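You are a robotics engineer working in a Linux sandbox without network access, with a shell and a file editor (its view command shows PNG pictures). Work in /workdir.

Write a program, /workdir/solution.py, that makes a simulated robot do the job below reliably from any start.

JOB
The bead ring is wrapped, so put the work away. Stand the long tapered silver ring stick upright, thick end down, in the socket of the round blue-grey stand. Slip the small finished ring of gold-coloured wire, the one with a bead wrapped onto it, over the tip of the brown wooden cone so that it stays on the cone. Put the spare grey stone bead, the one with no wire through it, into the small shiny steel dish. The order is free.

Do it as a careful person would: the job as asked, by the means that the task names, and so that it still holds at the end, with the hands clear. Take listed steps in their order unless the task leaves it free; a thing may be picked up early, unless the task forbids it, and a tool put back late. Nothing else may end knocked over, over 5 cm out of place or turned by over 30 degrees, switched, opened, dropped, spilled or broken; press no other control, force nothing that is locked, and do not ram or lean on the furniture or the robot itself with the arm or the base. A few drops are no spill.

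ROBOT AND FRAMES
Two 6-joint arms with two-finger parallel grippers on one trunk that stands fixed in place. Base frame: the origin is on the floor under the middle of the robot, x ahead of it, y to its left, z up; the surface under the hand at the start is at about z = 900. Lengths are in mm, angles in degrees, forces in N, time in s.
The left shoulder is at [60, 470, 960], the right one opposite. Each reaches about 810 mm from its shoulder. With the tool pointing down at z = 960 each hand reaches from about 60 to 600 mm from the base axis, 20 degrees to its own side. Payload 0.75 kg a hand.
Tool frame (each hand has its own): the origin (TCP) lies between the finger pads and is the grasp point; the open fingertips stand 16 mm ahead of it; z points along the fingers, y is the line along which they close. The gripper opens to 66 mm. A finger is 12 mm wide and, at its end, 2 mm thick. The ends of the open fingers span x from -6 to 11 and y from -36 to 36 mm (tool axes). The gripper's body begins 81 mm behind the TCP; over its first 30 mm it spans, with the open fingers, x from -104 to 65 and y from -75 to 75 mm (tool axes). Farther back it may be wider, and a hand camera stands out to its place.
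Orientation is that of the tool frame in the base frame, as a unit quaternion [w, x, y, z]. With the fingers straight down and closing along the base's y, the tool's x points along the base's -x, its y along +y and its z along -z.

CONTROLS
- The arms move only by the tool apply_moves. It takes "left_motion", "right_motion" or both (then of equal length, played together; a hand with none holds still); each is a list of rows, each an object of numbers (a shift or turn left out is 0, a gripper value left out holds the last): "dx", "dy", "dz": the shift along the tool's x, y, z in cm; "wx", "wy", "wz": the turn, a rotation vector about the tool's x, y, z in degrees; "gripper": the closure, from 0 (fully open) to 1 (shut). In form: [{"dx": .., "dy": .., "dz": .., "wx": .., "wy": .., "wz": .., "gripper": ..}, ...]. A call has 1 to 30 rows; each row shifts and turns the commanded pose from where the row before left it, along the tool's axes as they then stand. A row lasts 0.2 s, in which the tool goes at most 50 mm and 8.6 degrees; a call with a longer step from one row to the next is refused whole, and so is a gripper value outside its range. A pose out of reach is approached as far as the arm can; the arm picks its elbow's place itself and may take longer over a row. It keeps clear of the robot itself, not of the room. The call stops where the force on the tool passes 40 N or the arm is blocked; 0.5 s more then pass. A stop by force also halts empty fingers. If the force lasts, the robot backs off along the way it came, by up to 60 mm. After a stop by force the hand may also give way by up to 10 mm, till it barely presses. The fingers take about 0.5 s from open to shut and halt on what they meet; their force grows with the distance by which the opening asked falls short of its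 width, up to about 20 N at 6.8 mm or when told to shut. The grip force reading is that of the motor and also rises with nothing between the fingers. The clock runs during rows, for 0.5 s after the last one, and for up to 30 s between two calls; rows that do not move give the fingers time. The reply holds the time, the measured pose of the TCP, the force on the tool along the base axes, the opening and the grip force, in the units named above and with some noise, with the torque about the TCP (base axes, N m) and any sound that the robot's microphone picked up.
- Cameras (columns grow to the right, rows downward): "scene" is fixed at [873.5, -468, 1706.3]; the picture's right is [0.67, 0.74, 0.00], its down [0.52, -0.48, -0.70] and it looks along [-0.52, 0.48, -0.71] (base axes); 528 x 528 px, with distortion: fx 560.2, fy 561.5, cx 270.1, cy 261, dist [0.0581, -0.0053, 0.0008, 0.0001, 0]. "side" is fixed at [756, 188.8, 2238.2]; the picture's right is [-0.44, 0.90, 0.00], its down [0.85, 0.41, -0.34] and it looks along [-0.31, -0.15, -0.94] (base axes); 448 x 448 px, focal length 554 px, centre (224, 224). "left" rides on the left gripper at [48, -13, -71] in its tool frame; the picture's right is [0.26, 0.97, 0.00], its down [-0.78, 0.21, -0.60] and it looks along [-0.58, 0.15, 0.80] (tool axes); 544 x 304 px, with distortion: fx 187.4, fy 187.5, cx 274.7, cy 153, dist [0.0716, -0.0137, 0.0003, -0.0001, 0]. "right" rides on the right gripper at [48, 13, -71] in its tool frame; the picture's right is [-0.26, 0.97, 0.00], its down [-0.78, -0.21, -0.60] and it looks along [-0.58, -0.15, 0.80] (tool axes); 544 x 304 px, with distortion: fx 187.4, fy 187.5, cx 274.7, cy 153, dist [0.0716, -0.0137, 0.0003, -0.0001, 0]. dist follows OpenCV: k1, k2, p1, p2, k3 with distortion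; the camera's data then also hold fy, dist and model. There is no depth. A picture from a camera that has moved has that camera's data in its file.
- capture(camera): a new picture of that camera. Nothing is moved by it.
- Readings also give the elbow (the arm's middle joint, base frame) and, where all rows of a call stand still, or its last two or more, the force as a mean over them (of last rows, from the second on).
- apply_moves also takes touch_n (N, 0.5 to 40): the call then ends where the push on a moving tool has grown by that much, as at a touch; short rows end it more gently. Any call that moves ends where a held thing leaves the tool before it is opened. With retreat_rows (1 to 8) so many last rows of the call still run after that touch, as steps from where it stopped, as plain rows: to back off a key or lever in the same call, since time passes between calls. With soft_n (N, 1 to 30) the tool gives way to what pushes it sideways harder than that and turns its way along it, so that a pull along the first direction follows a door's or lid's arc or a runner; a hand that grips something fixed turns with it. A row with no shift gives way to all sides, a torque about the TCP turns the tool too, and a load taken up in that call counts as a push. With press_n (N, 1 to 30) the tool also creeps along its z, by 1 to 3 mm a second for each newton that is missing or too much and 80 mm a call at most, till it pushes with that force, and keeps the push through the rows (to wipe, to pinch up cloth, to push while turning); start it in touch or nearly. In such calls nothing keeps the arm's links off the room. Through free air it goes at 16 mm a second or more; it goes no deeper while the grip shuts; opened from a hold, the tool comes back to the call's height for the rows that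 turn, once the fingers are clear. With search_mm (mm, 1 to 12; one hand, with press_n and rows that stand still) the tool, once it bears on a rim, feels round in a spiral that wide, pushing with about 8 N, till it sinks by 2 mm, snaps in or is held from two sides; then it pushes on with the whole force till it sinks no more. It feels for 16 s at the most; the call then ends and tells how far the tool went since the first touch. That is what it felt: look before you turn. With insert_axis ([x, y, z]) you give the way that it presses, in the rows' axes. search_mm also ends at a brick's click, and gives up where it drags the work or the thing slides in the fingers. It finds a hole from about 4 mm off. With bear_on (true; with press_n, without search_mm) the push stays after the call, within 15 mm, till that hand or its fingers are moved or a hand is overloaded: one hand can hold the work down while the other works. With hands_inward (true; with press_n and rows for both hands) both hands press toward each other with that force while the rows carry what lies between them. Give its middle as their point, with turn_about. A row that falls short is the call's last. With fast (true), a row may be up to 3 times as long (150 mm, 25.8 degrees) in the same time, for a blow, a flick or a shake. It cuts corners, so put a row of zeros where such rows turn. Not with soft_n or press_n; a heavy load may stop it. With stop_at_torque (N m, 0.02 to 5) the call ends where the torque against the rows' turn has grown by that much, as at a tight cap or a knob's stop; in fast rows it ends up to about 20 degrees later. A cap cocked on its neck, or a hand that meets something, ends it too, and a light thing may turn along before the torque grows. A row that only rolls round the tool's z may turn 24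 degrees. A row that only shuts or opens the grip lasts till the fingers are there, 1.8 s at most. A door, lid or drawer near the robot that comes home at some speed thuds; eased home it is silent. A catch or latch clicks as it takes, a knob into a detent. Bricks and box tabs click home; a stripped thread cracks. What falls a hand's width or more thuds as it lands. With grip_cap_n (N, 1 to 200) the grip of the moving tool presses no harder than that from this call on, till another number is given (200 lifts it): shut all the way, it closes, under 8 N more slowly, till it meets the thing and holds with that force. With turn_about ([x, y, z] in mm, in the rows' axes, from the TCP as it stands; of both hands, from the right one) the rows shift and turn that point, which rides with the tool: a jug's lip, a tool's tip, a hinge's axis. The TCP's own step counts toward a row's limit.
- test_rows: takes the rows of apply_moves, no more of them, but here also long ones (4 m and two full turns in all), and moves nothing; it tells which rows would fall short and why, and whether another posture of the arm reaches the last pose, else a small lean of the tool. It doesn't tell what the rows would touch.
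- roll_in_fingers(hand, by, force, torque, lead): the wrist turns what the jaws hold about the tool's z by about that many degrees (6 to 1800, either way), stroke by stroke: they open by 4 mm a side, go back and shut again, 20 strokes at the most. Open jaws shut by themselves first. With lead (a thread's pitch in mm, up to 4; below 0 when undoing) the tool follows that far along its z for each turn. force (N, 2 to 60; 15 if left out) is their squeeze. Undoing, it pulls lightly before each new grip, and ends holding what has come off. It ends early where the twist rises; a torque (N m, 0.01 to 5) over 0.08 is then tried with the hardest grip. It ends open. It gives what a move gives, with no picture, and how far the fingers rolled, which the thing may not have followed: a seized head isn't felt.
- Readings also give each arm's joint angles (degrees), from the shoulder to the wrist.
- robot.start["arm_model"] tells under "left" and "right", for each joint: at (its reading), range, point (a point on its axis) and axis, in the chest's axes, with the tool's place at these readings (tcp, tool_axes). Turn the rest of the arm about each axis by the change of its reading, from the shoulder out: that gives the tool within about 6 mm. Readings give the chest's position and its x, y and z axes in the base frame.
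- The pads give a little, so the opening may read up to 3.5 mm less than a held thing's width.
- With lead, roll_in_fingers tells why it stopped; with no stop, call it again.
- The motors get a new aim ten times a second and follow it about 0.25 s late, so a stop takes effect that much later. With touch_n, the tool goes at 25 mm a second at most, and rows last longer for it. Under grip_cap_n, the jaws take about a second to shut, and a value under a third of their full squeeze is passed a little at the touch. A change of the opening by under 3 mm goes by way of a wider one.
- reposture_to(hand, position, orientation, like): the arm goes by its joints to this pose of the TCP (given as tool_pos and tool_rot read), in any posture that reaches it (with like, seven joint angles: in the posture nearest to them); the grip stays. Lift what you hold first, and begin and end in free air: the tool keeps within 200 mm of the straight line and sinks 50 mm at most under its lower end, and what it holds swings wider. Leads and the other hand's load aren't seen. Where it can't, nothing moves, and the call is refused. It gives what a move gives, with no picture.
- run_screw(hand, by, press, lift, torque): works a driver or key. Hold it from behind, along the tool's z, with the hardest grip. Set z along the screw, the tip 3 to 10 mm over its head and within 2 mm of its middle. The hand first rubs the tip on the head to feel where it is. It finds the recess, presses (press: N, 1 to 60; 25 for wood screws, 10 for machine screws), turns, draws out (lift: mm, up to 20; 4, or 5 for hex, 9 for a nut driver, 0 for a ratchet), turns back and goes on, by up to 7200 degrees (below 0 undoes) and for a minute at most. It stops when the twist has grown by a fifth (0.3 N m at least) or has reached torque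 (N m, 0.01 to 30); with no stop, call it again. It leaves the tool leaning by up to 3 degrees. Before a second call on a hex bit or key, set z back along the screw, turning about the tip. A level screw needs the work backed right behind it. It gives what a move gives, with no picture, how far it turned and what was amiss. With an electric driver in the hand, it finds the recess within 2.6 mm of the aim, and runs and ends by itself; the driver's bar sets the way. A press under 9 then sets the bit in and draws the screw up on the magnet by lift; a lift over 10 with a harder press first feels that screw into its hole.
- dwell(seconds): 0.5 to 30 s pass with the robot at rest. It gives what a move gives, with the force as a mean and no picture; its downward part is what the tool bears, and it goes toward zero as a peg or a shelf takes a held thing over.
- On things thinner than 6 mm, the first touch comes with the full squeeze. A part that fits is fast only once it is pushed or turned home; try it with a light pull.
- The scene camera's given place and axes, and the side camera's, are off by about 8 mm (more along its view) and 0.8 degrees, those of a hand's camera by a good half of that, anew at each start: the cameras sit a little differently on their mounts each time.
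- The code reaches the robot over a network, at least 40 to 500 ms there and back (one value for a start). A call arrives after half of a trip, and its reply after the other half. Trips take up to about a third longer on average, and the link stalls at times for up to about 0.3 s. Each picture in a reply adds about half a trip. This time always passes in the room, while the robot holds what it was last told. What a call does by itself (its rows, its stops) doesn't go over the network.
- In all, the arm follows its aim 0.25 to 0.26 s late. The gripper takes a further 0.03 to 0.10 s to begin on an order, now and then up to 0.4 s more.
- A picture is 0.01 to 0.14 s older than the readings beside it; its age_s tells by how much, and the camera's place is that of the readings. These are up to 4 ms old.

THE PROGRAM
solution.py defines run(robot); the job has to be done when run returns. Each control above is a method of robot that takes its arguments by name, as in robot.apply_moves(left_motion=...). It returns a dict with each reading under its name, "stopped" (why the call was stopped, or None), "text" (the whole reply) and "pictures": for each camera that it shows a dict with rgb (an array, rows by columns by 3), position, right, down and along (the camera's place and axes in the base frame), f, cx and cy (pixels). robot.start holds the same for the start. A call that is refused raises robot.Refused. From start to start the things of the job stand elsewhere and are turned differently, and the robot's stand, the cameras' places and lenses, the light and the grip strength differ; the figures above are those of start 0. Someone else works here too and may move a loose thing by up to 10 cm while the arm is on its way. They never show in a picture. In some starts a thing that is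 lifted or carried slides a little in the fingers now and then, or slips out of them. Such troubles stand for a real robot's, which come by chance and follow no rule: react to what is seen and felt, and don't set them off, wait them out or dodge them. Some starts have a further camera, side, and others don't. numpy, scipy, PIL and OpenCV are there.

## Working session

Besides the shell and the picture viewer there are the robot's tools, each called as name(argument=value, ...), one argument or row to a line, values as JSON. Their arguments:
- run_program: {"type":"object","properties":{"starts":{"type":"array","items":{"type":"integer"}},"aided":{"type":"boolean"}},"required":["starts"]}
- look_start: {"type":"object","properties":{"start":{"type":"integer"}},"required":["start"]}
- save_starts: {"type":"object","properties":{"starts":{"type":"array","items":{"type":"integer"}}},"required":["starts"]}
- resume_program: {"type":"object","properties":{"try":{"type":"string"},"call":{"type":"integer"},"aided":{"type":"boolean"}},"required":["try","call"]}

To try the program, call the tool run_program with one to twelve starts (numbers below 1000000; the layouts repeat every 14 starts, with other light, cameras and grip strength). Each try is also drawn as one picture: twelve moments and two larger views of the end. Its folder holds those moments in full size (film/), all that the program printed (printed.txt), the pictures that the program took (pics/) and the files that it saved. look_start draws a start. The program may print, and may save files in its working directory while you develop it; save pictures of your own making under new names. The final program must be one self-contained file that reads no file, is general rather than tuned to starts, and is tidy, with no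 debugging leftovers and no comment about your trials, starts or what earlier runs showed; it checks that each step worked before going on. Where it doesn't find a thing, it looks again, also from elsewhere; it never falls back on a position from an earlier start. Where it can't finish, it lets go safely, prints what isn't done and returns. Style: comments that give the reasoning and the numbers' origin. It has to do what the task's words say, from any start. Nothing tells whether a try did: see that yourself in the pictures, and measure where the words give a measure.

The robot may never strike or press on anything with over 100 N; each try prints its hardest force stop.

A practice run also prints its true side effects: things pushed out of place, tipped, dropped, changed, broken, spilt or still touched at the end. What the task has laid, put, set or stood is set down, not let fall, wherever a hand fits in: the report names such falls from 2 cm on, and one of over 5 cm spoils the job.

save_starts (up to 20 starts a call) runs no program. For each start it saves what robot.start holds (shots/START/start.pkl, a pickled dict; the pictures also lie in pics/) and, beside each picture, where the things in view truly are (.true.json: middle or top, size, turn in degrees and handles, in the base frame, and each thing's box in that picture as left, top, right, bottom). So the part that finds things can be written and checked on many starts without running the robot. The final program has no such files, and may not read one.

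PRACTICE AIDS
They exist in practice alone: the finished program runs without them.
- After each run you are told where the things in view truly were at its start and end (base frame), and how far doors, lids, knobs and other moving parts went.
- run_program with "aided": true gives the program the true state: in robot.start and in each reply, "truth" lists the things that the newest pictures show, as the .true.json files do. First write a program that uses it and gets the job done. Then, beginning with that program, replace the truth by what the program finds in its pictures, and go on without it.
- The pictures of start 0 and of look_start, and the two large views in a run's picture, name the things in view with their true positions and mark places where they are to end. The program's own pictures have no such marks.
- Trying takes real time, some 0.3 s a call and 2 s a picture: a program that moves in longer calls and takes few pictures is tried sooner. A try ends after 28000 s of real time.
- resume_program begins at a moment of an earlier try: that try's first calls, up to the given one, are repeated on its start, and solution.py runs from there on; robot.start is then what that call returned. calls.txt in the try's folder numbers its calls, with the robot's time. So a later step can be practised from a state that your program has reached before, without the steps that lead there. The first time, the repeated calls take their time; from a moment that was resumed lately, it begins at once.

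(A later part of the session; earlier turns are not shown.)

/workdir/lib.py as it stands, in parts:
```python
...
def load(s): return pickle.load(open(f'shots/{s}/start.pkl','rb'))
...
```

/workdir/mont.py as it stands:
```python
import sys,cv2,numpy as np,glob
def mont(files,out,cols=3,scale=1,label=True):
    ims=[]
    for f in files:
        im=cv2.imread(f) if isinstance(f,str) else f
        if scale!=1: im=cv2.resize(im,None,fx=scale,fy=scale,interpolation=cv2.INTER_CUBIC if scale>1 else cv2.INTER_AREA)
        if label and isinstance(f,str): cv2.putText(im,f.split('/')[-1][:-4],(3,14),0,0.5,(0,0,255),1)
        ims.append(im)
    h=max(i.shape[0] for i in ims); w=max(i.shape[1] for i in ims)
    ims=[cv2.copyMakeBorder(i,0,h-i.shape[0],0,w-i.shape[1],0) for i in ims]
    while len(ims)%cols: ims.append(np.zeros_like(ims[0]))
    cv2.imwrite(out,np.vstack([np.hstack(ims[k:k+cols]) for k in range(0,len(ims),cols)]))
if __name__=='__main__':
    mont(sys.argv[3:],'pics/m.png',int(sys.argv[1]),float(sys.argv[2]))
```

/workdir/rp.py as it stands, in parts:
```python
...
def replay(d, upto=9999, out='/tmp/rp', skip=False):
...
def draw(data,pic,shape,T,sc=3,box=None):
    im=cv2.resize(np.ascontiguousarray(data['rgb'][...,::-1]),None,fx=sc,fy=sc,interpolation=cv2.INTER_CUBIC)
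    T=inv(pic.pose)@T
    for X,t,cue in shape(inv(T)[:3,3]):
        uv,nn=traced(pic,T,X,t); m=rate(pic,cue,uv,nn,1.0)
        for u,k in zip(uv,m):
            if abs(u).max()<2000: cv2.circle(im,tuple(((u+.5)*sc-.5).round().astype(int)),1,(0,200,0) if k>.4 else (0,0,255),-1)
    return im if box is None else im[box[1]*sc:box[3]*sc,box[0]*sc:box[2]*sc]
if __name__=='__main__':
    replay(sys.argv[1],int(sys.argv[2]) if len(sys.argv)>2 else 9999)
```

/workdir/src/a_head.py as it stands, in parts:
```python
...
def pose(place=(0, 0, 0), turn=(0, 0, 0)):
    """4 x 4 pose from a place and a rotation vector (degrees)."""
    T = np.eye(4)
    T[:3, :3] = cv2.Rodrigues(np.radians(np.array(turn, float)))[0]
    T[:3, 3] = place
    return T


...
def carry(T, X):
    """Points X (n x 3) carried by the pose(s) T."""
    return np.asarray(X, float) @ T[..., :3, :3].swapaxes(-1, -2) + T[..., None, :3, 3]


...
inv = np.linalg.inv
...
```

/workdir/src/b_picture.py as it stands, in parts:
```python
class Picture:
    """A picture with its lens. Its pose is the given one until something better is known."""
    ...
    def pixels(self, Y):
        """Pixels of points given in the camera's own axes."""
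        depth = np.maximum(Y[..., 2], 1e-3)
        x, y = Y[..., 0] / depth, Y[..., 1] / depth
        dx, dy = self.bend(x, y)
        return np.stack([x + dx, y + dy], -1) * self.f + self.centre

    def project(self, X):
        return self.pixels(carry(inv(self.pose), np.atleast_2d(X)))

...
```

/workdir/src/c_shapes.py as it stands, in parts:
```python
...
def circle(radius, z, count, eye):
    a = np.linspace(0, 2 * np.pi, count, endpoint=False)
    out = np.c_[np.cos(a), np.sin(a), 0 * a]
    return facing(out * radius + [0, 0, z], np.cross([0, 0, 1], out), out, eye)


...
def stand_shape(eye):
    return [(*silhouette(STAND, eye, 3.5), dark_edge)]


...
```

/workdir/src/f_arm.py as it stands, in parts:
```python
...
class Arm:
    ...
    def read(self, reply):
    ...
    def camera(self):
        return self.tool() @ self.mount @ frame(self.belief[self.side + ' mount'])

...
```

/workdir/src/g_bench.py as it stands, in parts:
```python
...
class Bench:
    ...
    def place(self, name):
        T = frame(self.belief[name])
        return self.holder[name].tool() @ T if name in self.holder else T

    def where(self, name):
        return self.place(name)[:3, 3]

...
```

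```bash
cd /workdir && sed -n '/take_stick\|draw_near/,$p' runs/009_start1/printed.txt | cut -c1-210 | sed -n 1,150p
```

```text
 66 r t=163 grasp<draw_near        to=[ 539. -206.  920.] err=[ 0.2 -0.1  0.3] res=[ 0.  -0.1  0.1  0.1 -0.1  0. ] sag=[ 0.1 -1.4  0.6  0.1 -0.5  0. ] f=[17. 10.  3.] gap=51.3
  LOOK 67 r ('stick',) ok 0.2s lying_stick:0.65 [m4 d1.8 n53 r0.67]
 68 r GRIP (0, 200) gap=24.3 gf=31.9 tip=[ 534.8 -206.   902.9]
 69 r t=168 line<draw_near         to=[ 538. -206.  927.] err=[-1.1 -0.2 -2.5] res=[ 0.   0.1  0.2  0.2 -0.   0.1] sag=[ 0.  -1.5  0.5  0.  -0.5 -0. ] f=[ 1.  1. -2.] gap=24.3
 70 r t=170 line<draw_near         to=[ 459. -208.  928.] err=[ 0.3 -0.4 -2.3] res=[ 0.   0.3  0.  -0.2 -0.1  0.3] sag=[ 0.  -1.6  0.5  0.2 -0.4 -0.2] f=[12.  8. -2.] gap=24.3
 71 r t=173 line<draw_near         to=[ 458. -207.  919.] err=[ 1.  -0.5  2. ] res=[-0.1 -0.3  0.  -0.1 -0.  -0.1] sag=[ 0.  -1.6  0.5  0.2 -0.4 -0.2] f=[11.  8. -0.] gap=24.3
 72 r GRIP (52.3,) gap=52.7 gf=0.1 tip=[ 455.9 -207.9  904.8]
 73 r t=177 line<draw_near         to=[ 459. -208.  956.] err=[0.8 0.9 3. ] res=[ 0.1 -0.2 -0.1  0.  -0.2 -0.2] sag=[-0.  -1.5  0.6  0.1 -0.3 -0.1] f=[15.  9.  3.] gap=52.7
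  LOOK 74 r ('stick',) ok 1.7s dish:0.64 [m2 d2.8 n31 r0.37] lying_stick:0.43 lying_stick*:0.74 lying_stick*:0.74 lying_stick*:0.42 lying_stick*:0.42 [m0 d0.5 n74 r0.74]
 75 r t=182 travel<approach        to=[ 531. -206.  953.] err=[-0.5 -0.7  6.2] res=[-0.  -0.5 -0.3 -0.1  0.5 -0.4] sag=[-0.  -1.1  0.7  0.2 -0.6  0.1] f=[ 0. -1.  2.] gap=49.7
  LOOK 76 r ('stick',) ok 0.2s lying_stick:0.46 [m2 d1.4 n42 r0.59]
 77 r t=184 line<grasp             to=[ 531. -204.  934.] err=[-0.4  0.3  3.7] res=[ 0.  -0.4  0.   0.   0.1 -0.1] sag=[-0.  -0.9  0.7  0.2 -0.7  0.2] f=[-12.  -7.  -1.] gap=49.7
 78 r t=187 line<grasp             to=[ 531. -204.  920.] err=[1.  1.2 1.1] res=[ 0.  -0.1 -0.  -0.1 -0.3  0.5] sag=[-0.  -0.9  0.7  0.2 -0.7  0.2] f=[10.  5.  1.] gap=49.7
 79 r t=189 grasp<take_stick       to=[ 532. -204.  921.] err=[-0.3  0.4  0. ] res=[0.1 0.  0.1 0.  0.  0. ] sag=[-0.  -0.9  0.7  0.2 -0.7  0.2] f=[10.  6.  3.] gap=49.7
  LOOK 80 r ('stick',) MISS 1.6s lying_stick:0.45 lying_stick*:0.44 lying_stick*:0.48
 81 r GRIP (0, 200) gap=22.1 gf=31.5 tip=[ 529.3 -202.9  903.3]
 82 r t=195 line<lift              to=[ 532. -203.  970.] err=[ 1.2 -0.5 -4. ] res=[-0.1  0.6 -0.3  0.1 -0.   0. ] sag=[ 0.  -1.3  0.9  0.1 -0.7  0.2] f=[-6. -4. -4.] gap=22.1
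  LOOK 83 r ('stick',) ok 0.3s raised_stick:0.53 [m1 d1.6 n96 r0.82]
 85 r t=206 travel<put_stick       to=[ 350.  -83. 1103.] err=[-1.3 -3.7 -5. ] res=[-0.2 -0.2  1.   0.1 -0.4 -0.3] sag=[ 0.1 -1.1  0.3  0.1 -0.5  0.4] f=[ 6.  4. -2.] gap=22.1
 86 l t=211 travel<put_stick       to=[ 354.   39. 1040.] err=[ 0.7  2.  -0. ] res=[-0.  -0.2  0.3 -0.5 -0.2 -0.3] sag=[-0.1 -0.9 -0.   0.4 -0.1 -0. ] f=[-2. -1. -1.] gap=65.5
  LOOK 87 l ('stand', 'stick') ok 0.6s stand:0.93 [m0 d1.1 n96 r0.21] raised_stick:0.78 [m18 d7.1 n91 r0.64]
   offset [-6.43 -9.26 30.65] axis [-1.48  1.03 57.27] held [110.74  -0.42   5.56 179.79  -5.43 180.73]
 88 l t=218 travel<put_stick       to=[ 275.   -6. 1039.] err=[ 1.1  1.8 -2.5] res=[-0.1  0.1  0.2 -0.2  0.3  0.4] sag=[-0.1 -0.9 -0.2  0.6 -0.2 -0.3] f=[-1.  0.  1.] gap=65.5
  LOOK 89 l ('stand', 'stick') ok 0.6s stand:0.92 [m0 d1.6 n100 r0.21] cone:0.88 [m1 d1.1 n85 r0.38] raised_stick:0.78 [m17 d0.6 n97 r0.58]
   offset [-6.68 -8.64 31.73] axis [-1.75 -0.76 57.27] held [113.51  -0.14   5.45 179.79  -4.72 180.73]
 90 r t=222 line<put_stick         to=[ 355.  -81. 1079.] err=[-2.  -1.5  1.4] res=[ 0.  -0.6  0.4 -0.2  0.1  0.1] sag=[ 0.1 -0.8  0.   0.2 -0.5  0.3] f=[-2. -3. -3.] gap=22.1
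 91 r t=224 line<settle            to=[ 354.  -81. 1079.] err=[-0.9 -1.1 -0.1] res=[-0.2 -0.3  0.3 -0.6  0.1  0.1] sag=[ 0.2 -0.6 -0.1  0.6 -0.6  0.2] f=[-1. -3. -3.] gap=22.1
 92 r t=226 line<settle            to=[ 354.  -81. 1079.] err=[-1.2  0.3 -0.5] res=[ 0.1 -0.   0.1  0.1 -0.   0. ] sag=[ 0.1 -0.6 -0.2  0.6 -0.6  0.2] f=[-1.  1. -1.] gap=22.1
 93 r t=228 line<settle            to=[ 354.  -81. 1079.] err=[-0.1 -0.4 -0.5] res=[ 0.1 -0.   0.1  0.7 -0.  -0.6] sag=[ 0.  -0.6 -0.2  0.2 -0.6  0.5] f=[-2. -2. -2.] gap=22.1
 94 r t=230 line<settle            to=[ 354.  -81. 1079.] err=[-0.4  0.1 -0.3] res=[-0.1 -0.   0.1 -0.4  0.   0.3] sag=[ 0.  -0.6 -0.3  0.4 -0.6  0.3] f=[-2. -2. -3.] gap=22.1
   offset before look [-0.54  0.17  6.49]
 95 l t=236 travel<put_stick       to=[ 357.   39. 1038.] err=[ 1.5 -0.6 -1. ] res=[ 0.1  0.3 -0.3 -0.6 -0.   0. ] sag=[-0.1 -1.1  0.   0.9 -0.2 -0.3] f=[ 8. -7.  2.] gap=65.5
  LOOK 96 l ('stand', 'stick') ok 0.5s stand:0.83 [m0 d1.2 n88 r0.22] raised_stick:0.83 [m2 d1.0 n100 r0.59]
   offset [-0.92  0.08  7.62] axis [-0.09 -0.04 57.3 ] held [113.47  -0.18   5.38 179.79  -4.73 180.71]
 97 r t=240 put_stick<run          to=[ 356.  -78. 1065.] err=[-0.4 -1.   6. ] res=[ 0.  -0.6 -0.1  0.  -0.3  0.1] sag=[ 0.  -0.6 -0.3  0.4 -0.6  0.3] f=[-4. -5. -2.] gap=22.1
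   PECK offset before look [-0.49  0.83 -1.65]
  LOOK 98 l ('stand', 'stick') ok 0.5s stand:0.82 [m0 d0.1 n85 r0.28] raised_stick:0.83 [m1 d0.9 n100 r0.62]
   PECK offset [-0.63  0.21 -1.67] axis [ 0.54  0.61 57.29] held [113.44  -0.17   5.32 179.79  -4.75 180.72]
 99 r t=243 put_stick<run          to=[ 353.  -82. 1087.] err=[ 1.   1.  -4.3] res=[-0.1  0.5 -0.1 -0.1  0.1  0. ] sag=[ 0.  -0.6 -0.3  0.4 -0.6  0.3] f=[ 2.  2. -6.] gap=22.1
100 r t=245 line<put_stick         to=[ 355.  -81. 1079.] err=[ 0.5 -0.4 -0.9] res=[ 0.1  0.1 -0.   0.6  0.1 -0.4] sag=[ 0.  -0.6 -0.2  0.  -0.6  0.5] f=[ 3.  3. -4.] gap=22.1
101 r t=247 line<settle            to=[ 355.  -81. 1079.] err=[-0.7  0.8 -0.3] res=[ 0.1  0.1 -0.  -0.2  0.   0.2] sag=[-0.  -0.7 -0.2  0.2 -0.6  0.4] f=[-1.  2. -1.] gap=22.1
102 r t=249 line<settle            to=[ 355.  -81. 1079.] err=[-0.2  0.5  0. ] res=[-0.   0.1 -0.  -0.4 -0.1  0.3] sag=[-0.  -0.8 -0.2  0.4 -0.6  0.2] f=[-2.  1. -7.] gap=22.1
103 r t=252 line<settle            to=[ 355.  -81. 1079.] err=[ 0.7 -0.3 -0.3] res=[ 0.2  0.  -0.   0.8 -0.1 -0.7] sag=[-0.1 -0.8 -0.2 -0.1 -0.6  0.6] f=[ 3.  1. -6.] gap=22.1
104 r t=254 line<settle            to=[ 355.  -81. 1079.] err=[0.  0.4 0. ] res=[-0.   0.  -0.1 -0.3  0.1  0.2] sag=[-0.1 -0.8 -0.1  0.1 -0.6  0.4] f=[-2.  0. -6.] gap=22.1
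   offset before look [-0.12  0.61  6.88]
105 l t=260 travel<put_stick       to=[ 275.   -6. 1039.] err=[-0.1  3.1 -2.4] res=[-0.1 -0.3  0.7  0.4  0.   0. ] sag=[-0.  -1.  -0.4  0.7 -0.2 -0.3] f=[-1.  4. -1.] gap=65.5
  LOOK 106 l ('stand', 'stick') ok 1.0s stand:0.85 [m0 d0.6 n95 r0.25] cone:0.79 [m1 d1.1 n75 r0.27] raised_stick:0.83 [m6 d2.1 n126 r0.62]
   offset [1.16 1.45 9.15] axis [-0.23 -0.75 57.29] held [113.89  -0.12   5.46 179.79  -4.57 180.72]
107 r t=263 line<put_stick         to=[ 355.  -81. 1080.] err=[-0.5 -1.  -1.8] res=[-0.2 -0.   0.3 -0.3 -0.1  0. ] sag=[ 0.  -0.8 -0.3  0.3 -0.5  0.4] f=[-0.  1. -4.] gap=22.1
108 r t=265 line<settle            to=[ 355.  -81. 1080.] err=[ 0.1 -0.8 -0.4] res=[-0.2 -0.   0.1 -0.4 -0.1  0.3] sag=[ 0.1 -0.8 -0.4  0.5 -0.5  0.2] f=[ 0.  0. -5.] gap=22.1
109 r t=267 line<settle            to=[ 355.  -81. 1080.] err=[ 0.8 -0.1  1.4] res=[-0.2  0.  -0.1 -0.4  0.1  0.1] sag=[ 0.2 -0.8 -0.3  0.7 -0.5  0.1] f=[ 1.  1. -3.] gap=22.1
110 r t=270 line<settle            to=[ 355.  -81. 1080.] err=[0.4 0.1 1.4] res=[ 0.   0.  -0.1  0.  -0.   0.1] sag=[ 0.2 -0.8 -0.2  0.7 -0.5  0. ] f=[ 4.  2. -4.] gap=22.1
111 r t=272 line<settle            to=[ 355.  -81. 1080.] err=[-0.2 -0.4  0.2] res=[ 0.  -0.1 -0.   0.   0.  -0.2] sag=[ 0.2 -0.8 -0.2  0.6 -0.5  0.2] f=[ 4.  4. -4.] gap=22.1
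   offset before look [ 0.03 -0.42  7.07]
112 l t=278 travel<put_stick       to=[ 357.   39. 1039.] err=[ 1.5 -2.1  4. ] res=[ 0.1  0.1 -0.7 -0.2 -0.  -0.5] sag=[-0.1 -1.1  0.   0.8 -0.2 -0. ] f=[-0.  0. -1.] gap=65.5
  LOOK 113 l ('stand', 'stick') ok 0.5s stand:0.84 [m0 d0.8 n79 r0.29] raised_stick:0.84 [m1 d0.9 n98 r0.68]
   offset [-0.46 -0.93  6.73] axis [-0.36  0.24 57.3 ] held [113.92  -0.15   5.41 179.79  -4.58 180.71]
114 r t=281 line<put_stick         to=[ 355.  -81. 1080.] err=[-0.8 -0.3  0.2] res=[ 0.2 -0.1  0.1  0.3  0.   0.1] sag=[ 0.1 -0.7 -0.3  0.5 -0.5  0.1] f=[-3. -4. -6.] gap=22.1
115 r t=283 line<settle            to=[ 355.  -81. 1080.] err=[-0.8  0.1  0.2] res=[ 0.2 -0.   0.1  0.2 -0.  -0.5] sag=[ 0.  -0.7 -0.3  0.3 -0.5  0.4] f=[ 0. -0. -7.] gap=22.1
   offset before look [-0.19  0.03  7.12]
116 l t=289 travel<put_stick       to=[ 276.   -6. 1039.] err=[-0.7  2.4 -0.8] res=[-0.  -0.3  0.4  0.3  0.1 -0.1] sag=[-0.1 -0.9 -0.2  0.6 -0.3  0. ] f=[-2.  6. -2.] gap=65.5
  LOOK 117 l ('stand', 'stick') ok 0.7s stand:0.86 [m0 d0.9 n92 r0.26] cone:0.83 [m1 d0.8 n81 r0.34] raised_stick:0.83 [m3 d1.4 n123 r0.55]
   offset [0.37 0.91 9.09] axis [-0.48 -0.29 57.3 ] held [114.02  -0.15   5.51 179.79  -4.5  180.7 ]
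118 r t=292 put_stick<run          to=[ 357.  -77. 1065.] err=[-0.2 -0.9  7.5] res=[-0.1 -0.5 -0.1 -0.2 -0.6  0.2] sag=[ 0.  -0.7 -0.3  0.3 -0.5  0.4] f=[-5. -2. -1.] gap=22.1
   PECK offset before look [ 1.49  2.18 -0.94]
  LOOK 119 l ('stand', 'stick') ok 1.0s stand:0.83 [m0 d0.2 n89 r0.37] cone:0.88 [m0 d0.2 n85 r0.30] raised_stick:0.81 [m2 d0.8 n128 r0.51]
   PECK offset [ 1.83  1.44 -1.24] axis [ 0.06  0.46 57.3 ] held [114.    -0.14   5.49 179.79  -4.52 180.71]
120 r t=296 put_stick<run          to=[ 355.  -82. 1088.] err=[ 1.   0.3 -1.2] res=[-0.2  0.3 -0.1 -0.4 -0.4  0.4] sag=[ 0.  -0.7 -0.3  0.3 -0.5  0.4] f=[ 1.  4. -2.] gap=22.1
121 r t=298 line<put_stick         to=[ 356.  -81. 1080.] err=[ 0.5 -0.7  0.6] res=[-0.2 -0.2 -0.  -0.4  0.2  0.2] sag=[ 0.1 -0.6 -0.3  0.6 -0.7  0.3] f=[-2. -3. -5.] gap=22.1
122 r t=300 line<settle            to=[ 356.  -81. 1080.] err=[ 1.3 -0.5 -0.1] res=[-0.2  0.1 -0.  -0.  -0.2 -0.1] sag=[ 0.2 -0.6 -0.3  0.6 -0.5  0.3] f=[ 1. -0. -6.] gap=22.1
123 r t=303 line<settle            to=[ 356.  -81. 1080.] err=[-0.2  0.5 -0.5] res=[-0.1  0.1 -0.  -0.3  0.1  0.4] sag=[ 0.3 -0.7 -0.3  0.8 -0.6  0.1] f=[ 0. -0. -4.] gap=22.1
124 r t=305 line<settle            to=[ 356.  -81. 1080.] err=[-1.   1.3 -0.4] res=[ 0.2  0.1 -0.   0.2  0.1 -0.1] sag=[ 0.1 -0.8 -0.2  0.7 -0.6  0.1] f=[-5. -3. -7.] gap=22.1
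125 r t=307 line<settle            to=[ 356.  -81. 1080.] err=[0.1 0.3 1.5] res=[ 0.2  0.  -0.1  0.5 -0.4 -0.2] sag=[ 0.  -0.8 -0.1  0.4 -0.4  0.2] f=[ 3.  6. -3.] gap=22.1
   offset before look [0.24 1.15 8.46]
126 l t=313 travel<put_stick       to=[ 357.   39. 1039.] err=[ 2.4 -0.7  1.1] res=[ 0.   0.2 -0.4 -0.4 -0.2 -0. ] sag=[-0.1 -1.   0.   0.9 -0.1  0. ] f=[ 0. -0. -2.] gap=65.5
  LOOK 127 l ('stand', 'stick') ok 0.9s stand:0.83 [m0 d0.4 n84 r0.31] raised_stick:0.83 [m1 d0.5 n94 r0.97]
   offset [0.16 0.61 8.08] axis [-0.4  -0.19 57.3 ] held [114.05  -0.17   5.46 179.79  -4.51 180.69]
128 r t=317 put_stick<run          to=[ 358.  -78. 1065.] err=[ 0.4 -1.4  5.5] res=[-0.2 -0.6  0.  -0.2  0.   0.1] sag=[ 0.  -0.8 -0.1  0.4 -0.4  0.2] f=[-1. -1. -5.] gap=22.1
   PECK offset before look [ 1.59 -0.01 -2.47]
  LOOK 129 l ('stand', 'stick') ok 1.0s stand:0.81 [m0 d0.2 n80 r0.25] raised_stick:0.85 [m0 d0.4 n102 r0.92]
   PECK offset [ 1.37  0.2  -2.63] axis [ 0.36  0.76 57.29] held [114.1   -0.17   5.46 179.79  -4.51 180.69]
130 r t=321 put_stick<run          to=[ 355.  -82. 1086.] err=[ 1.7 -0.1 -1.8] res=[-0.2  0.2 -0.1  0.   0.1  0.1] sag=[ 0.  -0.8 -0.1  0.4 -0.4  0.2] f=[ 3.  3. -3.] gap=22.1
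131 r t=323 line<put_stick         to=[ 356.  -81. 1080.] err=[ 0.5 -0.8  0.5] res=[-0.2 -0.2  0.  -0.3  0.4  0.3] sag=[ 0.2 -0.7 -0.2  0.6 -0.6  0.1] f=[-2. -2. -2.] gap=22.1
132 r t=325 line<settle            to=[ 356.  -81. 1080.] err=[ 0.8 -0.5  1.1] res=[-0.1 -0.  -0.1  0.1 -0.2 -0. ] sag=[ 0.2 -0.7 -0.1  0.5 -0.5  0.1] f=[ 2. -0. -2.] gap=22.1
133 r t=327 line<settle            to=[ 356.  -81. 1080.] err=[-1.   0.8  0.6] res=[ 0.2 -0.  -0.1 -0.  -0.1 -0.1] sag=[ 0.1 -0.7 -0.1  0.5 -0.5  0.1] f=[-1.  2.  0.] gap=22.1
134 r t=329 line<settle            to=[ 356.  -81. 1080.] err=[ 0.9 -0.6 -1.1] res=[-0.1 -0.   0.   0.1  0.4  0.1] sag=[ 0.2 -0.6 -0.1  0.5 -0.7  0.1] f=[ 3.  3. -6.] gap=22.1
135 r t=331 line<settle            to=[ 356.  -81. 1080.] err=[-0.6  0.1  1.2] res=[-0.  -0.   0.  -0.4 -0.3  0.2] sag=[ 0.2 -0.6 -0.1  0.7 -0.5 -0. ] f=[3. 6. 1.] gap=22.1
   offset before look [-0.15  0.69  8.2 ]
136 l t=337 travel<put_stick       to=[ 276.   -7. 1040.] err=[-0.9  2.8 -1.3] res=[-0.1 -0.3  0.5  0.7  0.2 -0.2] sag=[-0.  -0.8 -0.3  0.5 -0.3  0.2] f=[-2. 12. -5.] gap=65.5
  LOOK 137 l ('stand', 'stick') ok 1.1s stand:0.86 [m0 d0.7 n95 r0.26] cone:0.84 [m0 d0.6 n76 r0.24] raised_stick:0.83 [m2 d2.2 n118 r0.44]
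   offset [ 0.59 -0.44  9.4 ] axis [-0.39 -0.39 57.3 ] held [113.98  -0.16   5.49 179.79  -4.51 180.7 ]
138 r t=341 put_stick<run          to=[ 358.  -79. 1065.] err=[-0.  -1.5  6.9] res=[-0.2 -0.6  0.  -0.4 -0.5  0.2] sag=[ 0.2 -0.6 -0.1  0.7 -0.5 -0. ] f=[-2. -2. -3.] gap=22.1
   PECK offset before look [ 2.17 -0.51 -1.5 ]
  LOOK 139 l ('stand', 'stick') ok 1.1s stand:0.83 [m1 d0.5 n91 r0.32] cone:0.85 [m1 d0.4 n82 r0.33] raised_stick:0.78 [m3 d0.8 n128 r0.50]
   PECK offset [ 2.61 -1.16 -1.65] axis [ 0.01  0.64 57.3 ] held [113.9   -0.16   5.46 179.79  -4.54 180.7 ]
140 r t=346 put_stick<run          to=[ 356.  -84. 1088.] err=[ 0.4  0.8 -3. ] res=[ 0.   0.4 -0.1  0.   0.1  0.1] sag=[ 0.2 -0.6 -0.1  0.7 -0.5 -0. ] f=[ 3.  3. -2.] gap=22.1
141 r t=348 line<put_stick         to=[ 356.  -81. 1080.] err=[-1.1  1.  -3.7] res=[ 0.3  0.2  0.1  0.3  0.3 -0.3] sag=[ 0.1 -0.8 -0.1  0.6 -0.7  0.2] f=[-0.  1. -3.] gap=22.1
142 r t=350 line<settle            to=[ 356.  -81. 1080.] err=[ 1.2 -0.7 -1.1] res=[-0.   0.2  0.1  0.7 -0.3 -0.5] sag=[ 0.1 -0.9 -0.2  0.2 -0.5  0.4] f=[-1. -3. -6.] gap=22.1
143 r t=352 line<settle            to=[ 356.  -81. 1080.] err=[-0.1  0.4 -2.7] res=[-0.   0.2 -0.  -0.   0.3  0. ] sag=[ 0.1 -1.  -0.1  0.2 -0.7  0.4] f=[ 0. -1. -7.] gap=22.1
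144 r t=354 line<settle            to=[ 356.  -81. 1080.] err=[ 0.   0.1 -0.4] res=[ 0.1  0.1 -0.   0.1 -0.2  0.1] sag=[ 0.1 -1.1 -0.1  0.1 -0.5  0.4] f=[ 2.  2. -7.] gap=22.1
   offset before look [-0.16  0.57  6.57]
145 l t=360 travel<put_stick       to=[ 358.   40. 1039.] err=[ 2.1 -1.6 -3. ] res=[ 0.1  0.5 -0.2 -0.3 -0.4  0.2] sag=[-0.1 -1.1 -0.1  0.6 -0.   0. ] f=[ 10. -11.   2.] gap=65.5
  LOOK 146 l ('stand', 'stick') ok 0.9s stand:0.86 [m0 d0.4 n86 r0.27] raised_stick:0.83 [m1 d0.6 n90 r0.92]
   offset [-0.79  0.86  7.1 ] axis [-0.   -0.14 57.3 ] held [113.93  -0.18   5.43 179.79  -4.54 180.69]
147 r t=363 line<put_stick         to=[ 356.  -81. 1080.] err=[-0.8  0.5  0.3] res=[ 0.1  0.   0.  -0.  -0.1  0.1] sag=[-0.  -1.1 -0.1  0.1 -0.5  0.3] f=[-0. -1. -8.] gap=22.1
148 r t=365 line<settle            to=[ 356.  -81. 1080.] err=[-0.  -0.1 -0.6] res=[-0.2  0.   0.  -0.5  0.2  0.1] sag=[ 0.1 -1.1 -0.1  0.5 -0.6  0.3] f=[ 2.  5. -3.] gap=22.1
   offset before look [ 0.13 -0.51  6.28]
149 l t=371 travel<put_stick       to=[ 277.   -6. 1040.] err=[ 0.2  1.  -0.2] res=[ 0.  -0.1  0.1 -0.   0.2  0.4] sag=[-0.1 -1.  -0.2  0.6 -0.2 -0.2] f=[ 1. -4.  1.] gap=65.5
  LOOK 150 l ('stand', 'stick') ok 0.9s stand:0.83 [m0 d0.7 n88 r0.30] cone:0.90 [m0 d0.5 n83 r0.26] raised_stick:0.81 [m3 d1.5 n125 r0.59]
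   offset [ 0.92 -0.98  8.11] axis [-0.3   0.17 57.3 ] held [113.77  -0.19   5.42 179.79  -4.58 180.69]
151 r t=375 line<put_stick         to=[ 356.  -81. 1080.] err=[ 0.3 -0.6  1.2] res=[-0.1 -0.2 -0.1 -0.1  0.3  0.4] sag=[ 0.1 -1.  -0.1  0.5 -0.8  0. ] f=[ 3.  1. -6.] gap=22.1
   offset before look [-0.44 -0.08  8.04]
152 l t=381 travel<put_stick       to=[ 358.   40. 1040.] err=[ 1.4 -1.9  0.6] res=[ 0.2  0.2 -0.3 -0.2 -0.4  0.1] sag=[-0.1 -1.2 -0.   0.8  0.1 -0.3] f=[ 6. -8.  1.] gap=65.5
  LOOK 153 l ('stand', 'stick') ok 0.7s stand:0.85 [m0 d0.3 n82 r0.25] raised_stick:0.82 [m1 d1.0 n97 r0.90]
   offset [-1.    0.26  8.11] axis [ 0.16 -0.08 57.3 ] held [113.8   -0.19   5.38 179.79  -4.59 180.69]
154 r t=384 line<put_stick         to=[ 356.  -81. 1080.] err=[-0.8 -0.3  2.8] res=[ 0.  -0.3 -0.   0.  -0.  -0.2] sag=[ 0.1 -0.8 -0.1  0.5 -0.8  0.1] f=[-0.  0. -3.] gap=22.1
155 r t=386 line<settle            to=[ 356.  -81. 1080.] err=[-0.4 -0.4  2.9] res=[ 0.  -0.3 -0.   0.1 -0.1  0.1] sag=[ 0.1 -0.6 -0.1  0.5 -0.7  0. ] f=[-2. -2.  1.] gap=22.1
156 r t=388 line<settle            to=[ 356.  -81. 1080.] err=[ 0.1  0.  -0.4] res=[ 0.  -0.  -0.   0.1  0.3 -0.5] sag=[ 0.1 -0.6 -0.1  0.4 -0.8  0.3] f=[-3. -3. -2.] gap=22.1
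157 r t=390 line<settle            to=[ 356.  -81. 1080.] err=[ 0.2 -0.2  1.1] res=[ 0.   0.  -0.   0.2 -0.3  0. ] sag=[ 0.  -0.6 -0.1  0.3 -0.6  0.3] f=[ 1.  1. -0.] gap=22.1
158 r t=392 line<settle            to=[ 356.  -81. 1080.] err=[ 0.3 -0.1  0.3] res=[ 0.   0.  -0.   0.2 -0.1 -0. ] sag=[ 0.  -0.6 -0.1  0.2 -0.5  0.3] f=[ 3.  4. -4.] gap=22.1
   offset before look [0.18 0.21 7.23]
159 l t=398 travel<put_stick       to=[ 276.   -7. 1040.] err=[-0.4  3.3  0.1] res=[-0.  -0.3  0.3  0.1  0.5  0. ] sag=[-0.1 -1.  -0.2  0.7 -0.2 -0.3] f=[-1.  5. -2.] gap=65.5
  LOOK 160 l ('stand', 'stick') ok 1.1s stand:0.83 [m0 d0.7 n87 r0.31] cone:0.89 [m0 d0.6 n85 r0.35] raised_stick:0.80 [m1 d1.0 n119 r0.49]
   offset [ 0.44 -0.48  7.69] axis [-0.04 -0.13 57.3 ] held [113.71  -0.19   5.41 179.79  -4.6  180.69]
161 r t=402 put_stick<run          to=[ 358.  -79. 1064.] err=[-0.3 -1.3  6.9] res=[ 0.  -0.6  0.   0.2 -0.6 -0.1] sag=[ 0.  -0.6 -0.1  0.2 -0.5  0.3] f=[-0. -3. -2.] gap=22.1
   PECK offset before look [ 1.    0.46 -1.58]
  LOOK 162 l ('stand', 'stick') ok 1.1s stand:0.83 [m0 d0.1 n88 r0.35] cone:0.90 [m0 d0.2 n86 r0.31] raised_stick:0.82 [m3 d0.7 n128 r0.54]
   PECK offset [ 1.4  -0.15 -1.7 ] axis [ 0.44  0.53 57.3 ] held [113.63  -0.2    5.4  179.79  -4.62 180.69]
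163 r t=406 put_stick<run          to=[ 356.  -83. 1087.] err=[ 0.5  0.9 -2.3] res=[ 0.   0.4  0.   0.  -0.2  0. ] sag=[ 0.  -0.6 -0.1  0.2 -0.5  0.3] f=[ 2.  5. -2.] gap=22.1
164 r t=408 line<put_stick         to=[ 356.  -81. 1079.] err=[ 0.1  0.3 -1.2] res=[-0.1  0.  -0.1 -0.6  0.4  0.6] sag=[ 0.1 -0.6 -0.   0.6 -0.8 -0. ] f=[-3. -1. -2.] gap=22.1
165 r t=411 line<settle            to=[ 356.  -81. 1080.] err=[ 1.8 -1.3  0.4] res=[-0.2  0.   0.   0.1 -0.2 -0.3] sag=[ 0.2 -0.7 -0.1  0.5 -0.7  0.1] f=[ 2.  4. -3.] gap=22.1
166 r t=413 line<settle            to=[ 356.  -81. 1080.] err=[-0.4  0.6 -0.7] res=[-0.   0.1  0.  -0.2 -0.   0.2] sag=[ 0.2 -0.7 -0.1  0.6 -0.7 -0. ] f=[ 0.  1. -1.] gap=22.1
167 r t=415 line<settle            to=[ 356.  -81. 1080.] err=[-0.4  0.3 -0.2] res=[-0.   0.1  0.  -0.2 -0.1  0.1] sag=[ 0.2 -0.7 -0.1  0.7 -0.6 -0. ] f=[-4. -3. -2.] gap=22.1
168 r t=417 line<settle            to=[ 356.  -81. 1080.] err=[ 0.9 -0.3 -0.9] res=[ 0.1  0.1  0.   0.7  0.2 -0.4] sag=[ 0.2 -0.8 -0.1  0.3 -0.7  0.2] f=[ 3.  2. -5.] gap=22.1
   offset before look [ 0.57 -0.36  6.  ]
169 l t=423 travel<put_stick       to=[ 358.   39. 1040.] err=[ 1.8 -0.8  0.6] res=[-0.   0.3 -0.5 -0.4  0.  -0. ] sag=[-0.1 -1.1  0.1  1.  -0.2 -0.2] f=[ 0.  2. -2.] gap=65.5
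  LOOK 170 l ('stand', 'stick') ok 0.7s stand:0.79 [m0 d0.5 n82 r0.27] raised_stick:0.85 [m1 d0.9 n96 r0.89]
   offset [-0.94 -0.08  5.94] axis [ 0.36  0.05 57.3 ] held [113.65  -0.21   5.37 179.79  -4.63 180.68]
171 r t=427 put_stick<run          to=[ 357.  -78. 1065.] err=[-0.2 -0.7  5.3] res=[ 0.  -0.4 -0.1  0.2 -0.4 -0.2] sag=[ 0.2 -0.8 -0.1  0.3 -0.7  0.2] f=[-1. -1.  0.] gap=22.1
   PECK offset before look [-0.14  0.78 -2.43]
  LOOK 172 l ('stand', 'stick') ok 0.6s stand:0.83 [m0 d0.1 n82 r0.28] raised_stick:0.86 [m1 d0.5 n101 r0.93]
   PECK offset [-0.51  0.94 -2.78] axis [ 0.78  0.53 57.29] held [113.68  -0.2    5.35 179.79  -4.62 180.68]
173 r t=430 put_stick<run          to=[ 356.  -82. 1084.] err=[-0.2  0.6 -2. ] res=[ 0.   0.2  0.  -0.1  0.2  0.1] sag=[ 0.2 -0.8 -0.1  0.3 -0.7  0.2] f=[ 1.  4. -6.] gap=22.1
174 r t=432 line<put_stick         to=[ 356.  -81. 1080.] err=[-1.   0.7  0.9] res=[-0.  -0.1 -0.  -0.4 -0.1  0.2] sag=[ 0.2 -0.7 -0.1  0.6 -0.6  0.1] f=[ 1.  0. -3.] gap=22.1
175 r t=434 line<settle            to=[ 356.  -81. 1080.] err=[ 0.7 -0.3 -1.1] res=[ 0.1  0.  -0.   0.3  0.2 -0.5] sag=[ 0.2 -0.8 -0.1  0.4 -0.8  0.4] f=[-0. -0. -7.] gap=22.1
176 r t=436 line<settle            to=[ 356.  -81. 1080.] err=[-0.6  0.6  1. ] res=[-0.   0.  -0.  -0.4 -0.4  0.8] sag=[ 0.2 -0.8 -0.1  0.7 -0.5 -0.1] f=[-1.  2. -5.] gap=22.1
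177 r t=438 line<settle            to=[ 356.  -81. 1080.] err=[ 0.5  0.1 -0.5] res=[-0.   0.  -0.1 -0.   0.1 -0.2] sag=[ 0.2 -0.8 -0.   0.7 -0.6  0. ] f=[ 0.  2. -2.] gap=22.1
178 r t=441 line<settle            to=[ 356.  -81. 1080.] err=[ 0.3 -1.1 -1.4] res=[-0.   0.1  0.1  0.3 -0.  -0.2] sag=[ 0.2 -0.8 -0.1  0.5 -0.6  0.1] f=[-3. -4. -5.] gap=22.1
   offset before look [ 0.11 -1.36  5.5 ]
179 l t=447 travel<put_stick       to=[ 277.   -6. 1040.] err=[-2.6  1.1  0.1] res=[ 0.1 -0.3  0.2  0.7  0.2 -0.2] sag=[-0.2 -1.  -0.   0.6 -0.4 -0.2] f=[ 1.  1. -0.] gap=65.5
```

```bash
cd /workdir && cat > t9.py <<'E'
import pickle, cv2, numpy as np
log=pickle.load(open('runs/009_start1/log.pkl','rb'))
ims=[]
for i in (87,89,96,106,98,119,129,172):
    d=log[i][2]['pictures']['left']; im=np.ascontiguousarray(d['rgb'][...,::-1])
    im=cv2.resize(im[40:304,170:370],None,fx=2.4,fy=2.4,interpolation=cv2.INTER_CUBIC); cv2.putText(im,str(i),(5,20),0,0.7,(0,0,255),2); ims.append(im)
cv2.imwrite('pics/m.png',np.vstack([np.hstack(ims[:4]),np.hstack(ims[4:])]))
print(log[98][2].keys()); 
t=log[98][2]['truth']
for x in (t['things'] if isinstance(t,dict) else t): print(x)
E
python3 t9.py
```

```text
dict_keys(['stopped', 'text', 'taken', 'truth', 'pictures'])
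{'name': 'stone bead', 'centre': [471.0, -372.0, 907.0], 'size': [15.0, 11.0, 6.0], 'yaw': 12.0, 'tilt': 0, 'foot_top_z': [904.0, 910.0]}
{'name': 'weighing dish', 'centre': [469.0, -376.0, 915.0], 'size': [84.0, 84.0, 29.0], 'yaw': -32.0, 'tilt': 0, 'foot_top_z': [900.0, 929.0]}
{'name': 'wrapped bead ring', 'centre': [433.0, 24.0, 942.0], 'size': [27.0, 21.0, 11.0], 'yaw': 145.0, 'tilt': 7, 'foot_top_z': [935.0, 949.0]}
{'name': 'ring cone', 'centre': [436.0, 23.0, 939.0], 'size': [54.0, 54.0, 78.0], 'yaw': -106.0, 'tilt': 0, 'foot_top_z': [900.0, 978.0]}
{'name': 'ring stick', 'centre': [359.0, -68.0, 1105.0], 'size': [25.0, 25.0, 290.0], 'yaw': -47.0, 'tilt': 0, 'foot_top_z': [960.0, 1250.0]}
{'name': 'ring stick stand socket', 'top': [360.0, -70.0, 912.0], 'size': [27.0, 27.0], 'yaw': -90.0}
{'name': 'wire tail', 'centre': [411.0, 9.0, 938.0], 'size': [1.0, 35.0, 1.0], 'yaw': 144.0, 'tilt': 12, 'foot_top_z': [935.0, 941.0]}
{'name': 'ring stick stand', 'centre': [360.0, -70.0, 930.0], 'size': [90.0, 90.0, 60.0], 'yaw': -90.0, 'tilt': 0, 'foot_top_z': [900.0, 960.0]}
{'name': 'steel bench block', 'centre': [630.0, 350.0, 909.0], 'size': [64.0, 64.0, 19.0], 'yaw': -82.0, 'tilt': 0, 'foot_top_z': [900.0, 919.0]}
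```

View /workdir/pics/m.png

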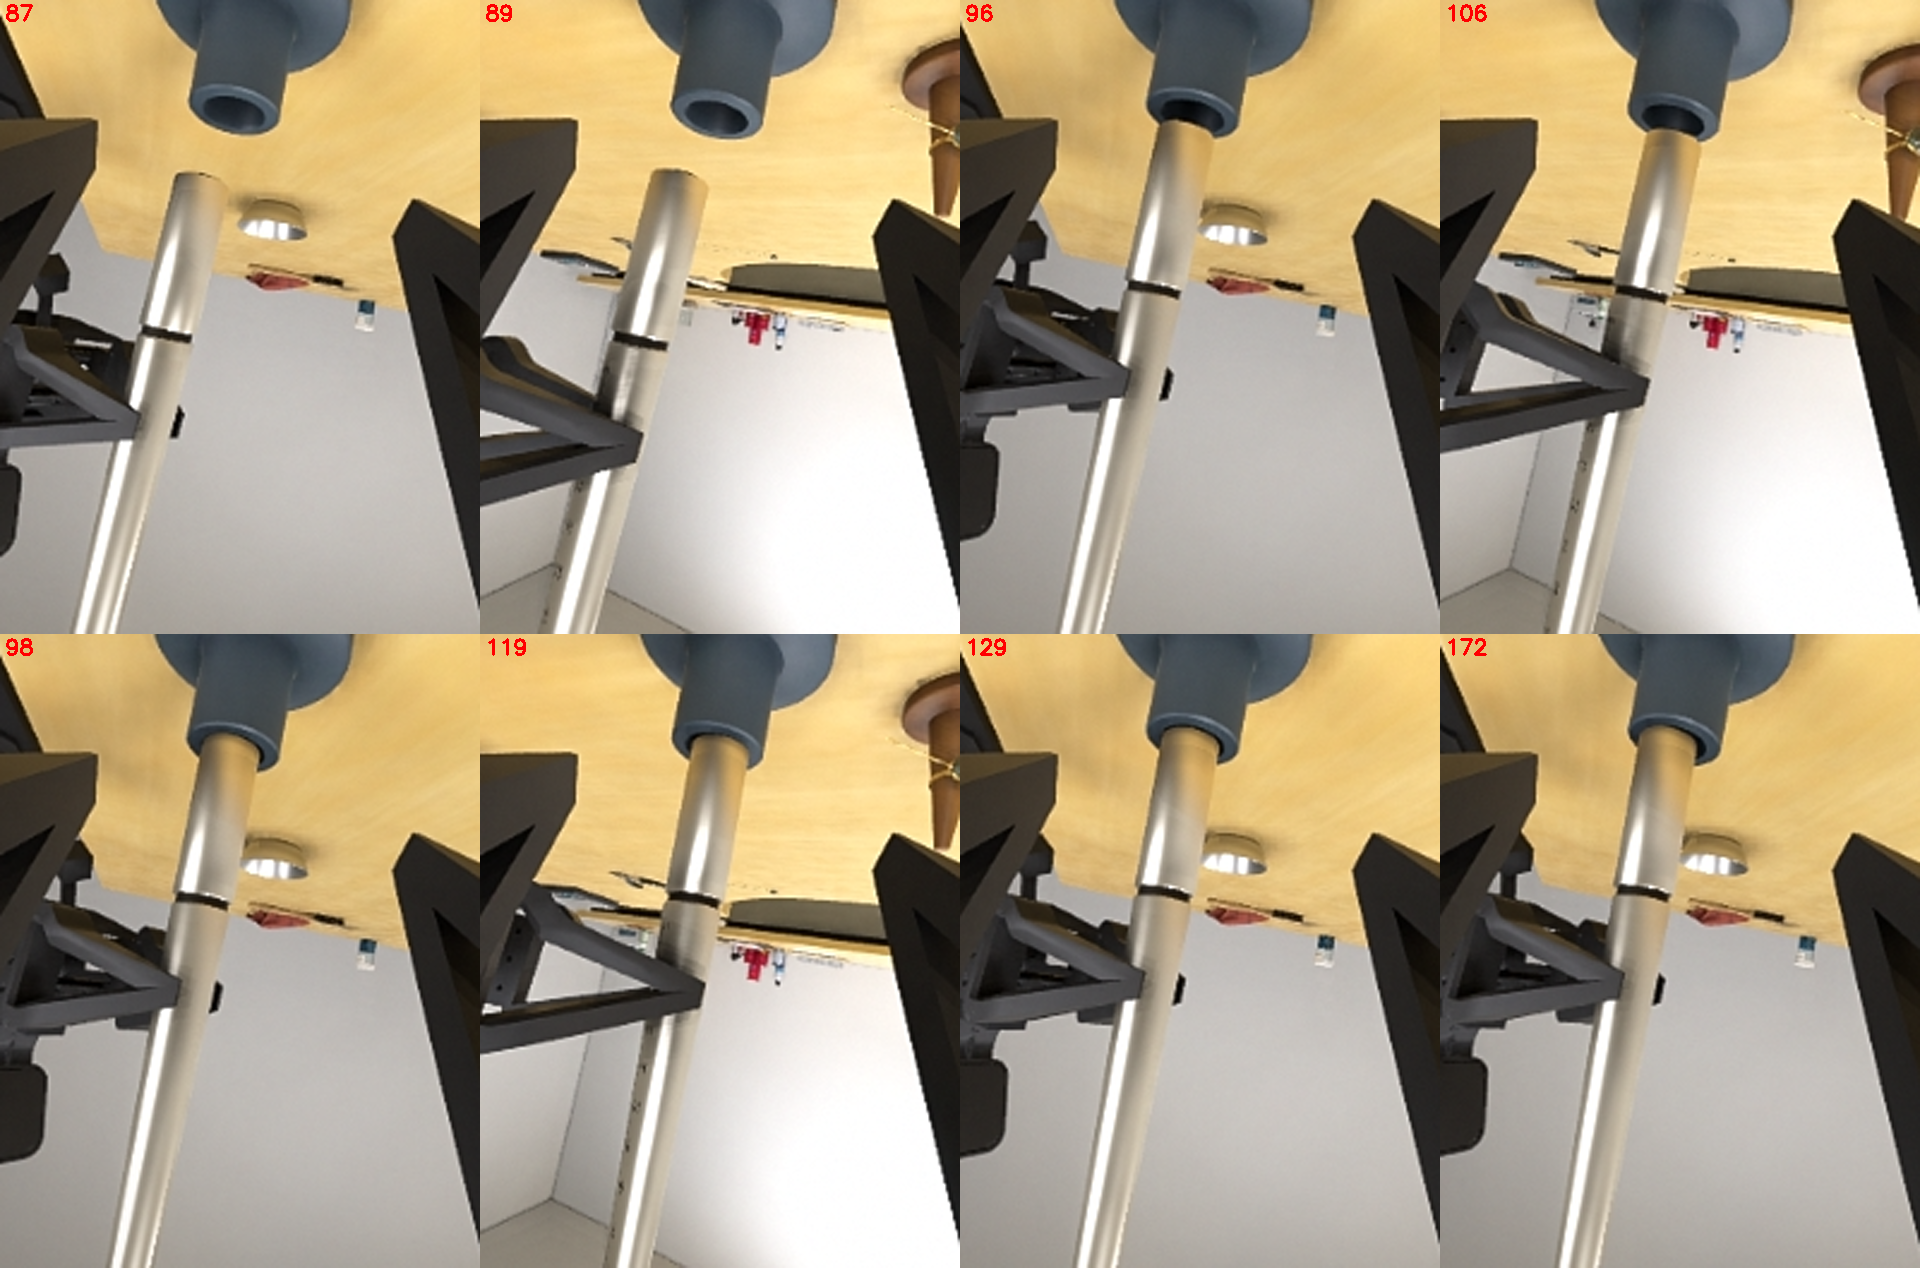

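```bash
cd /workdir && python3 - <<'E'
import pickle
log=pickle.load(open('runs/009_start1/log.pkl','rb'))
for i in range(84,len(log)):
    if log[i][0]=='capture':
        t=log[i][2]['truth']; d={x['name']:x for x in (t['things'] if isinstance(t,dict) else t)}
        s=d['ring stick']; print(i,s['centre'],s['tilt'],s['foot_top_z'],s['yaw'],d['ring stick stand']['centre'])
E
```

```text
87 [346.0, -80.0, 1137.0] 3 [991.0, 1282.0] -47.0 [360.0, -70.0, 930.0]
89 [346.0, -81.0, 1137.0] 3 [992.0, 1283.0] -47.0 [360.0, -70.0, 930.0]
96 [356.0, -70.0, 1114.0] 1 [969.0, 1259.0] -47.0 [360.0, -70.0, 930.0]
98 [359.0, -68.0, 1105.0] 0 [960.0, 1250.0] -47.0 [360.0, -70.0, 930.0]
106 [358.0, -70.0, 1115.0] 1 [970.0, 1260.0] -47.0 [360.0, -70.0, 930.0]
113 [357.0, -70.0, 1114.0] 1 [968.0, 1259.0] -47.0 [360.0, -70.0, 930.0]
117 [357.0, -69.0, 1115.0] 1 [970.0, 1260.0] -47.0 [360.0, -70.0, 930.0]
119 [359.0, -66.0, 1105.0] 1 [960.0, 1250.0] -47.0 [360.0, -70.0, 930.0]
127 [357.0, -69.0, 1115.0] 0 [970.0, 1261.0] -47.0 [360.0, -70.0, 930.0]
129 [361.0, -67.0, 1105.0] 1 [960.0, 1250.0] -47.0 [360.0, -70.0, 930.0]
137 [357.0, -70.0, 1116.0] 0 [971.0, 1261.0] -47.0 [360.0, -70.0, 930.0]
139 [360.0, -68.0, 1105.0] 1 [960.0, 1250.0] -47.0 [360.0, -70.0, 930.0]
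146 [358.0, -68.0, 1115.0] 0 [970.0, 1260.0] -47.0 [360.0, -70.0, 930.0]
150 [358.0, -69.0, 1115.0] 0 [970.0, 1260.0] -47.0 [360.0, -70.0, 930.0]
153 [358.0, -69.0, 1115.0] 1 [970.0, 1261.0] -47.0 [360.0, -70.0, 930.0]
160 [358.0, -69.0, 1114.0] 0 [969.0, 1259.0] -47.0 [360.0, -70.0, 930.0]
162 [361.0, -67.0, 1105.0] 1 [960.0, 1250.0] -47.0 [360.0, -70.0, 930.0]
170 [358.0, -69.0, 1114.0] 1 [968.0, 1259.0] -47.0 [360.0, -70.0, 930.0]
172 [360.0, -66.0, 1105.0] 1 [960.0, 1250.0] -47.0 [360.0, -70.0, 930.0]
180 [359.0, -69.0, 1115.0] 1 [970.0, 1260.0] -47.0 [360.0, -70.0, 930.0]
```

```bash
cd /workdir && cat > t9.py <<'E'
exec(open('rp.py').read().split("if __name__")[0])
import io, contextlib
ims=[]
for i in (87,106,98,119):
    with contextlib.redirect_stdout(io.StringIO()): b,log=replay('009_start1',i)
    d=log[i][2]['pictures']['left']; pic=Picture(d); pic.pose=b.arms[0].camera()
    c=pic.project(carry(b.place('stick'),[(55,0,0)]))[0].astype(int); box=(c[0]-30,c[1]-75,c[0]+30,c[1]+75)
    im=draw(d,pic,raised_stick_shape,b.place('stick'),8)
    T=inv(pic.pose)@b.place('stand')
    for X in (circle(13.5,60,40,inv(T)[:3,3])[0],circle(18.5,60,40,inv(T)[:3,3])[0],stand_shape(inv(T)[:3,3])[0][0]):
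        for u in pic.pixels(carry(T,X)): cv2.circle(im,tuple(((u+.5)*8-.5).round().astype(int)),1,(255,255,0),-1)
    ims.append(im[box[1]*8:box[3]*8,box[0]*8:box[2]*8])
    print(i,pic.pose[:3,3],b.where('stand'),b.where('stick'))
cv2.imwrite('pics/m.png',np.hstack(ims))
E
time python3 t9.py
```

```text
Still running in the background as job /tmp/bash_jobs.1000/39eb11e9bad2 (pid 3014).
```

```bash
cd /workdir && cat /tmp/bash_jobs.1000/39eb11e9bad2/stdout; top -bn1 | head -12; env | grep -i thread
```

```text
top - 20:53:03 up  2:17,  0 users,  load average: 1.18, 0.98, 0.60
Tasks: 76 total, 2 running, 74 sleep, 0 d-sleep, 0 stopped, 0 zombie
%Cpu(s): 52.4 us,  2.4 sy,  0.0 ni, 45.2 id,  0.0 wa,  0.0 hi,  0.0 si,  0.0 st 
MiB Mem :   3987.3 total,   3680.2 free,    367.7 used,    126.5 buff/cache     
MiB Swap:      0.0 total,      0.0 free,      0.0 used.   3619.5 avail Mem 

  PID USER      PR  NI    VIRT    RES    SHR S  %CPU  %MEM     TIME+ COMMAND
 3017 agent     20   0  625468 168148  52952 R  97.8   4.1  10:53.16 python3.13
    1 root      10 -10   67492  13172   9980 S   0.0   0.3   0:26.98 process_a+
    2 root      20   0       0      0      0 S   0.0   0.0   0:00.00 kthreadd
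    3 root      20   0       0      0      0 S   0.0   0.0   0:00.00 pool_work+
    4 root       0 -20       0      0      0 I   0.0   0.0   0:00.00 kworker/R+
```

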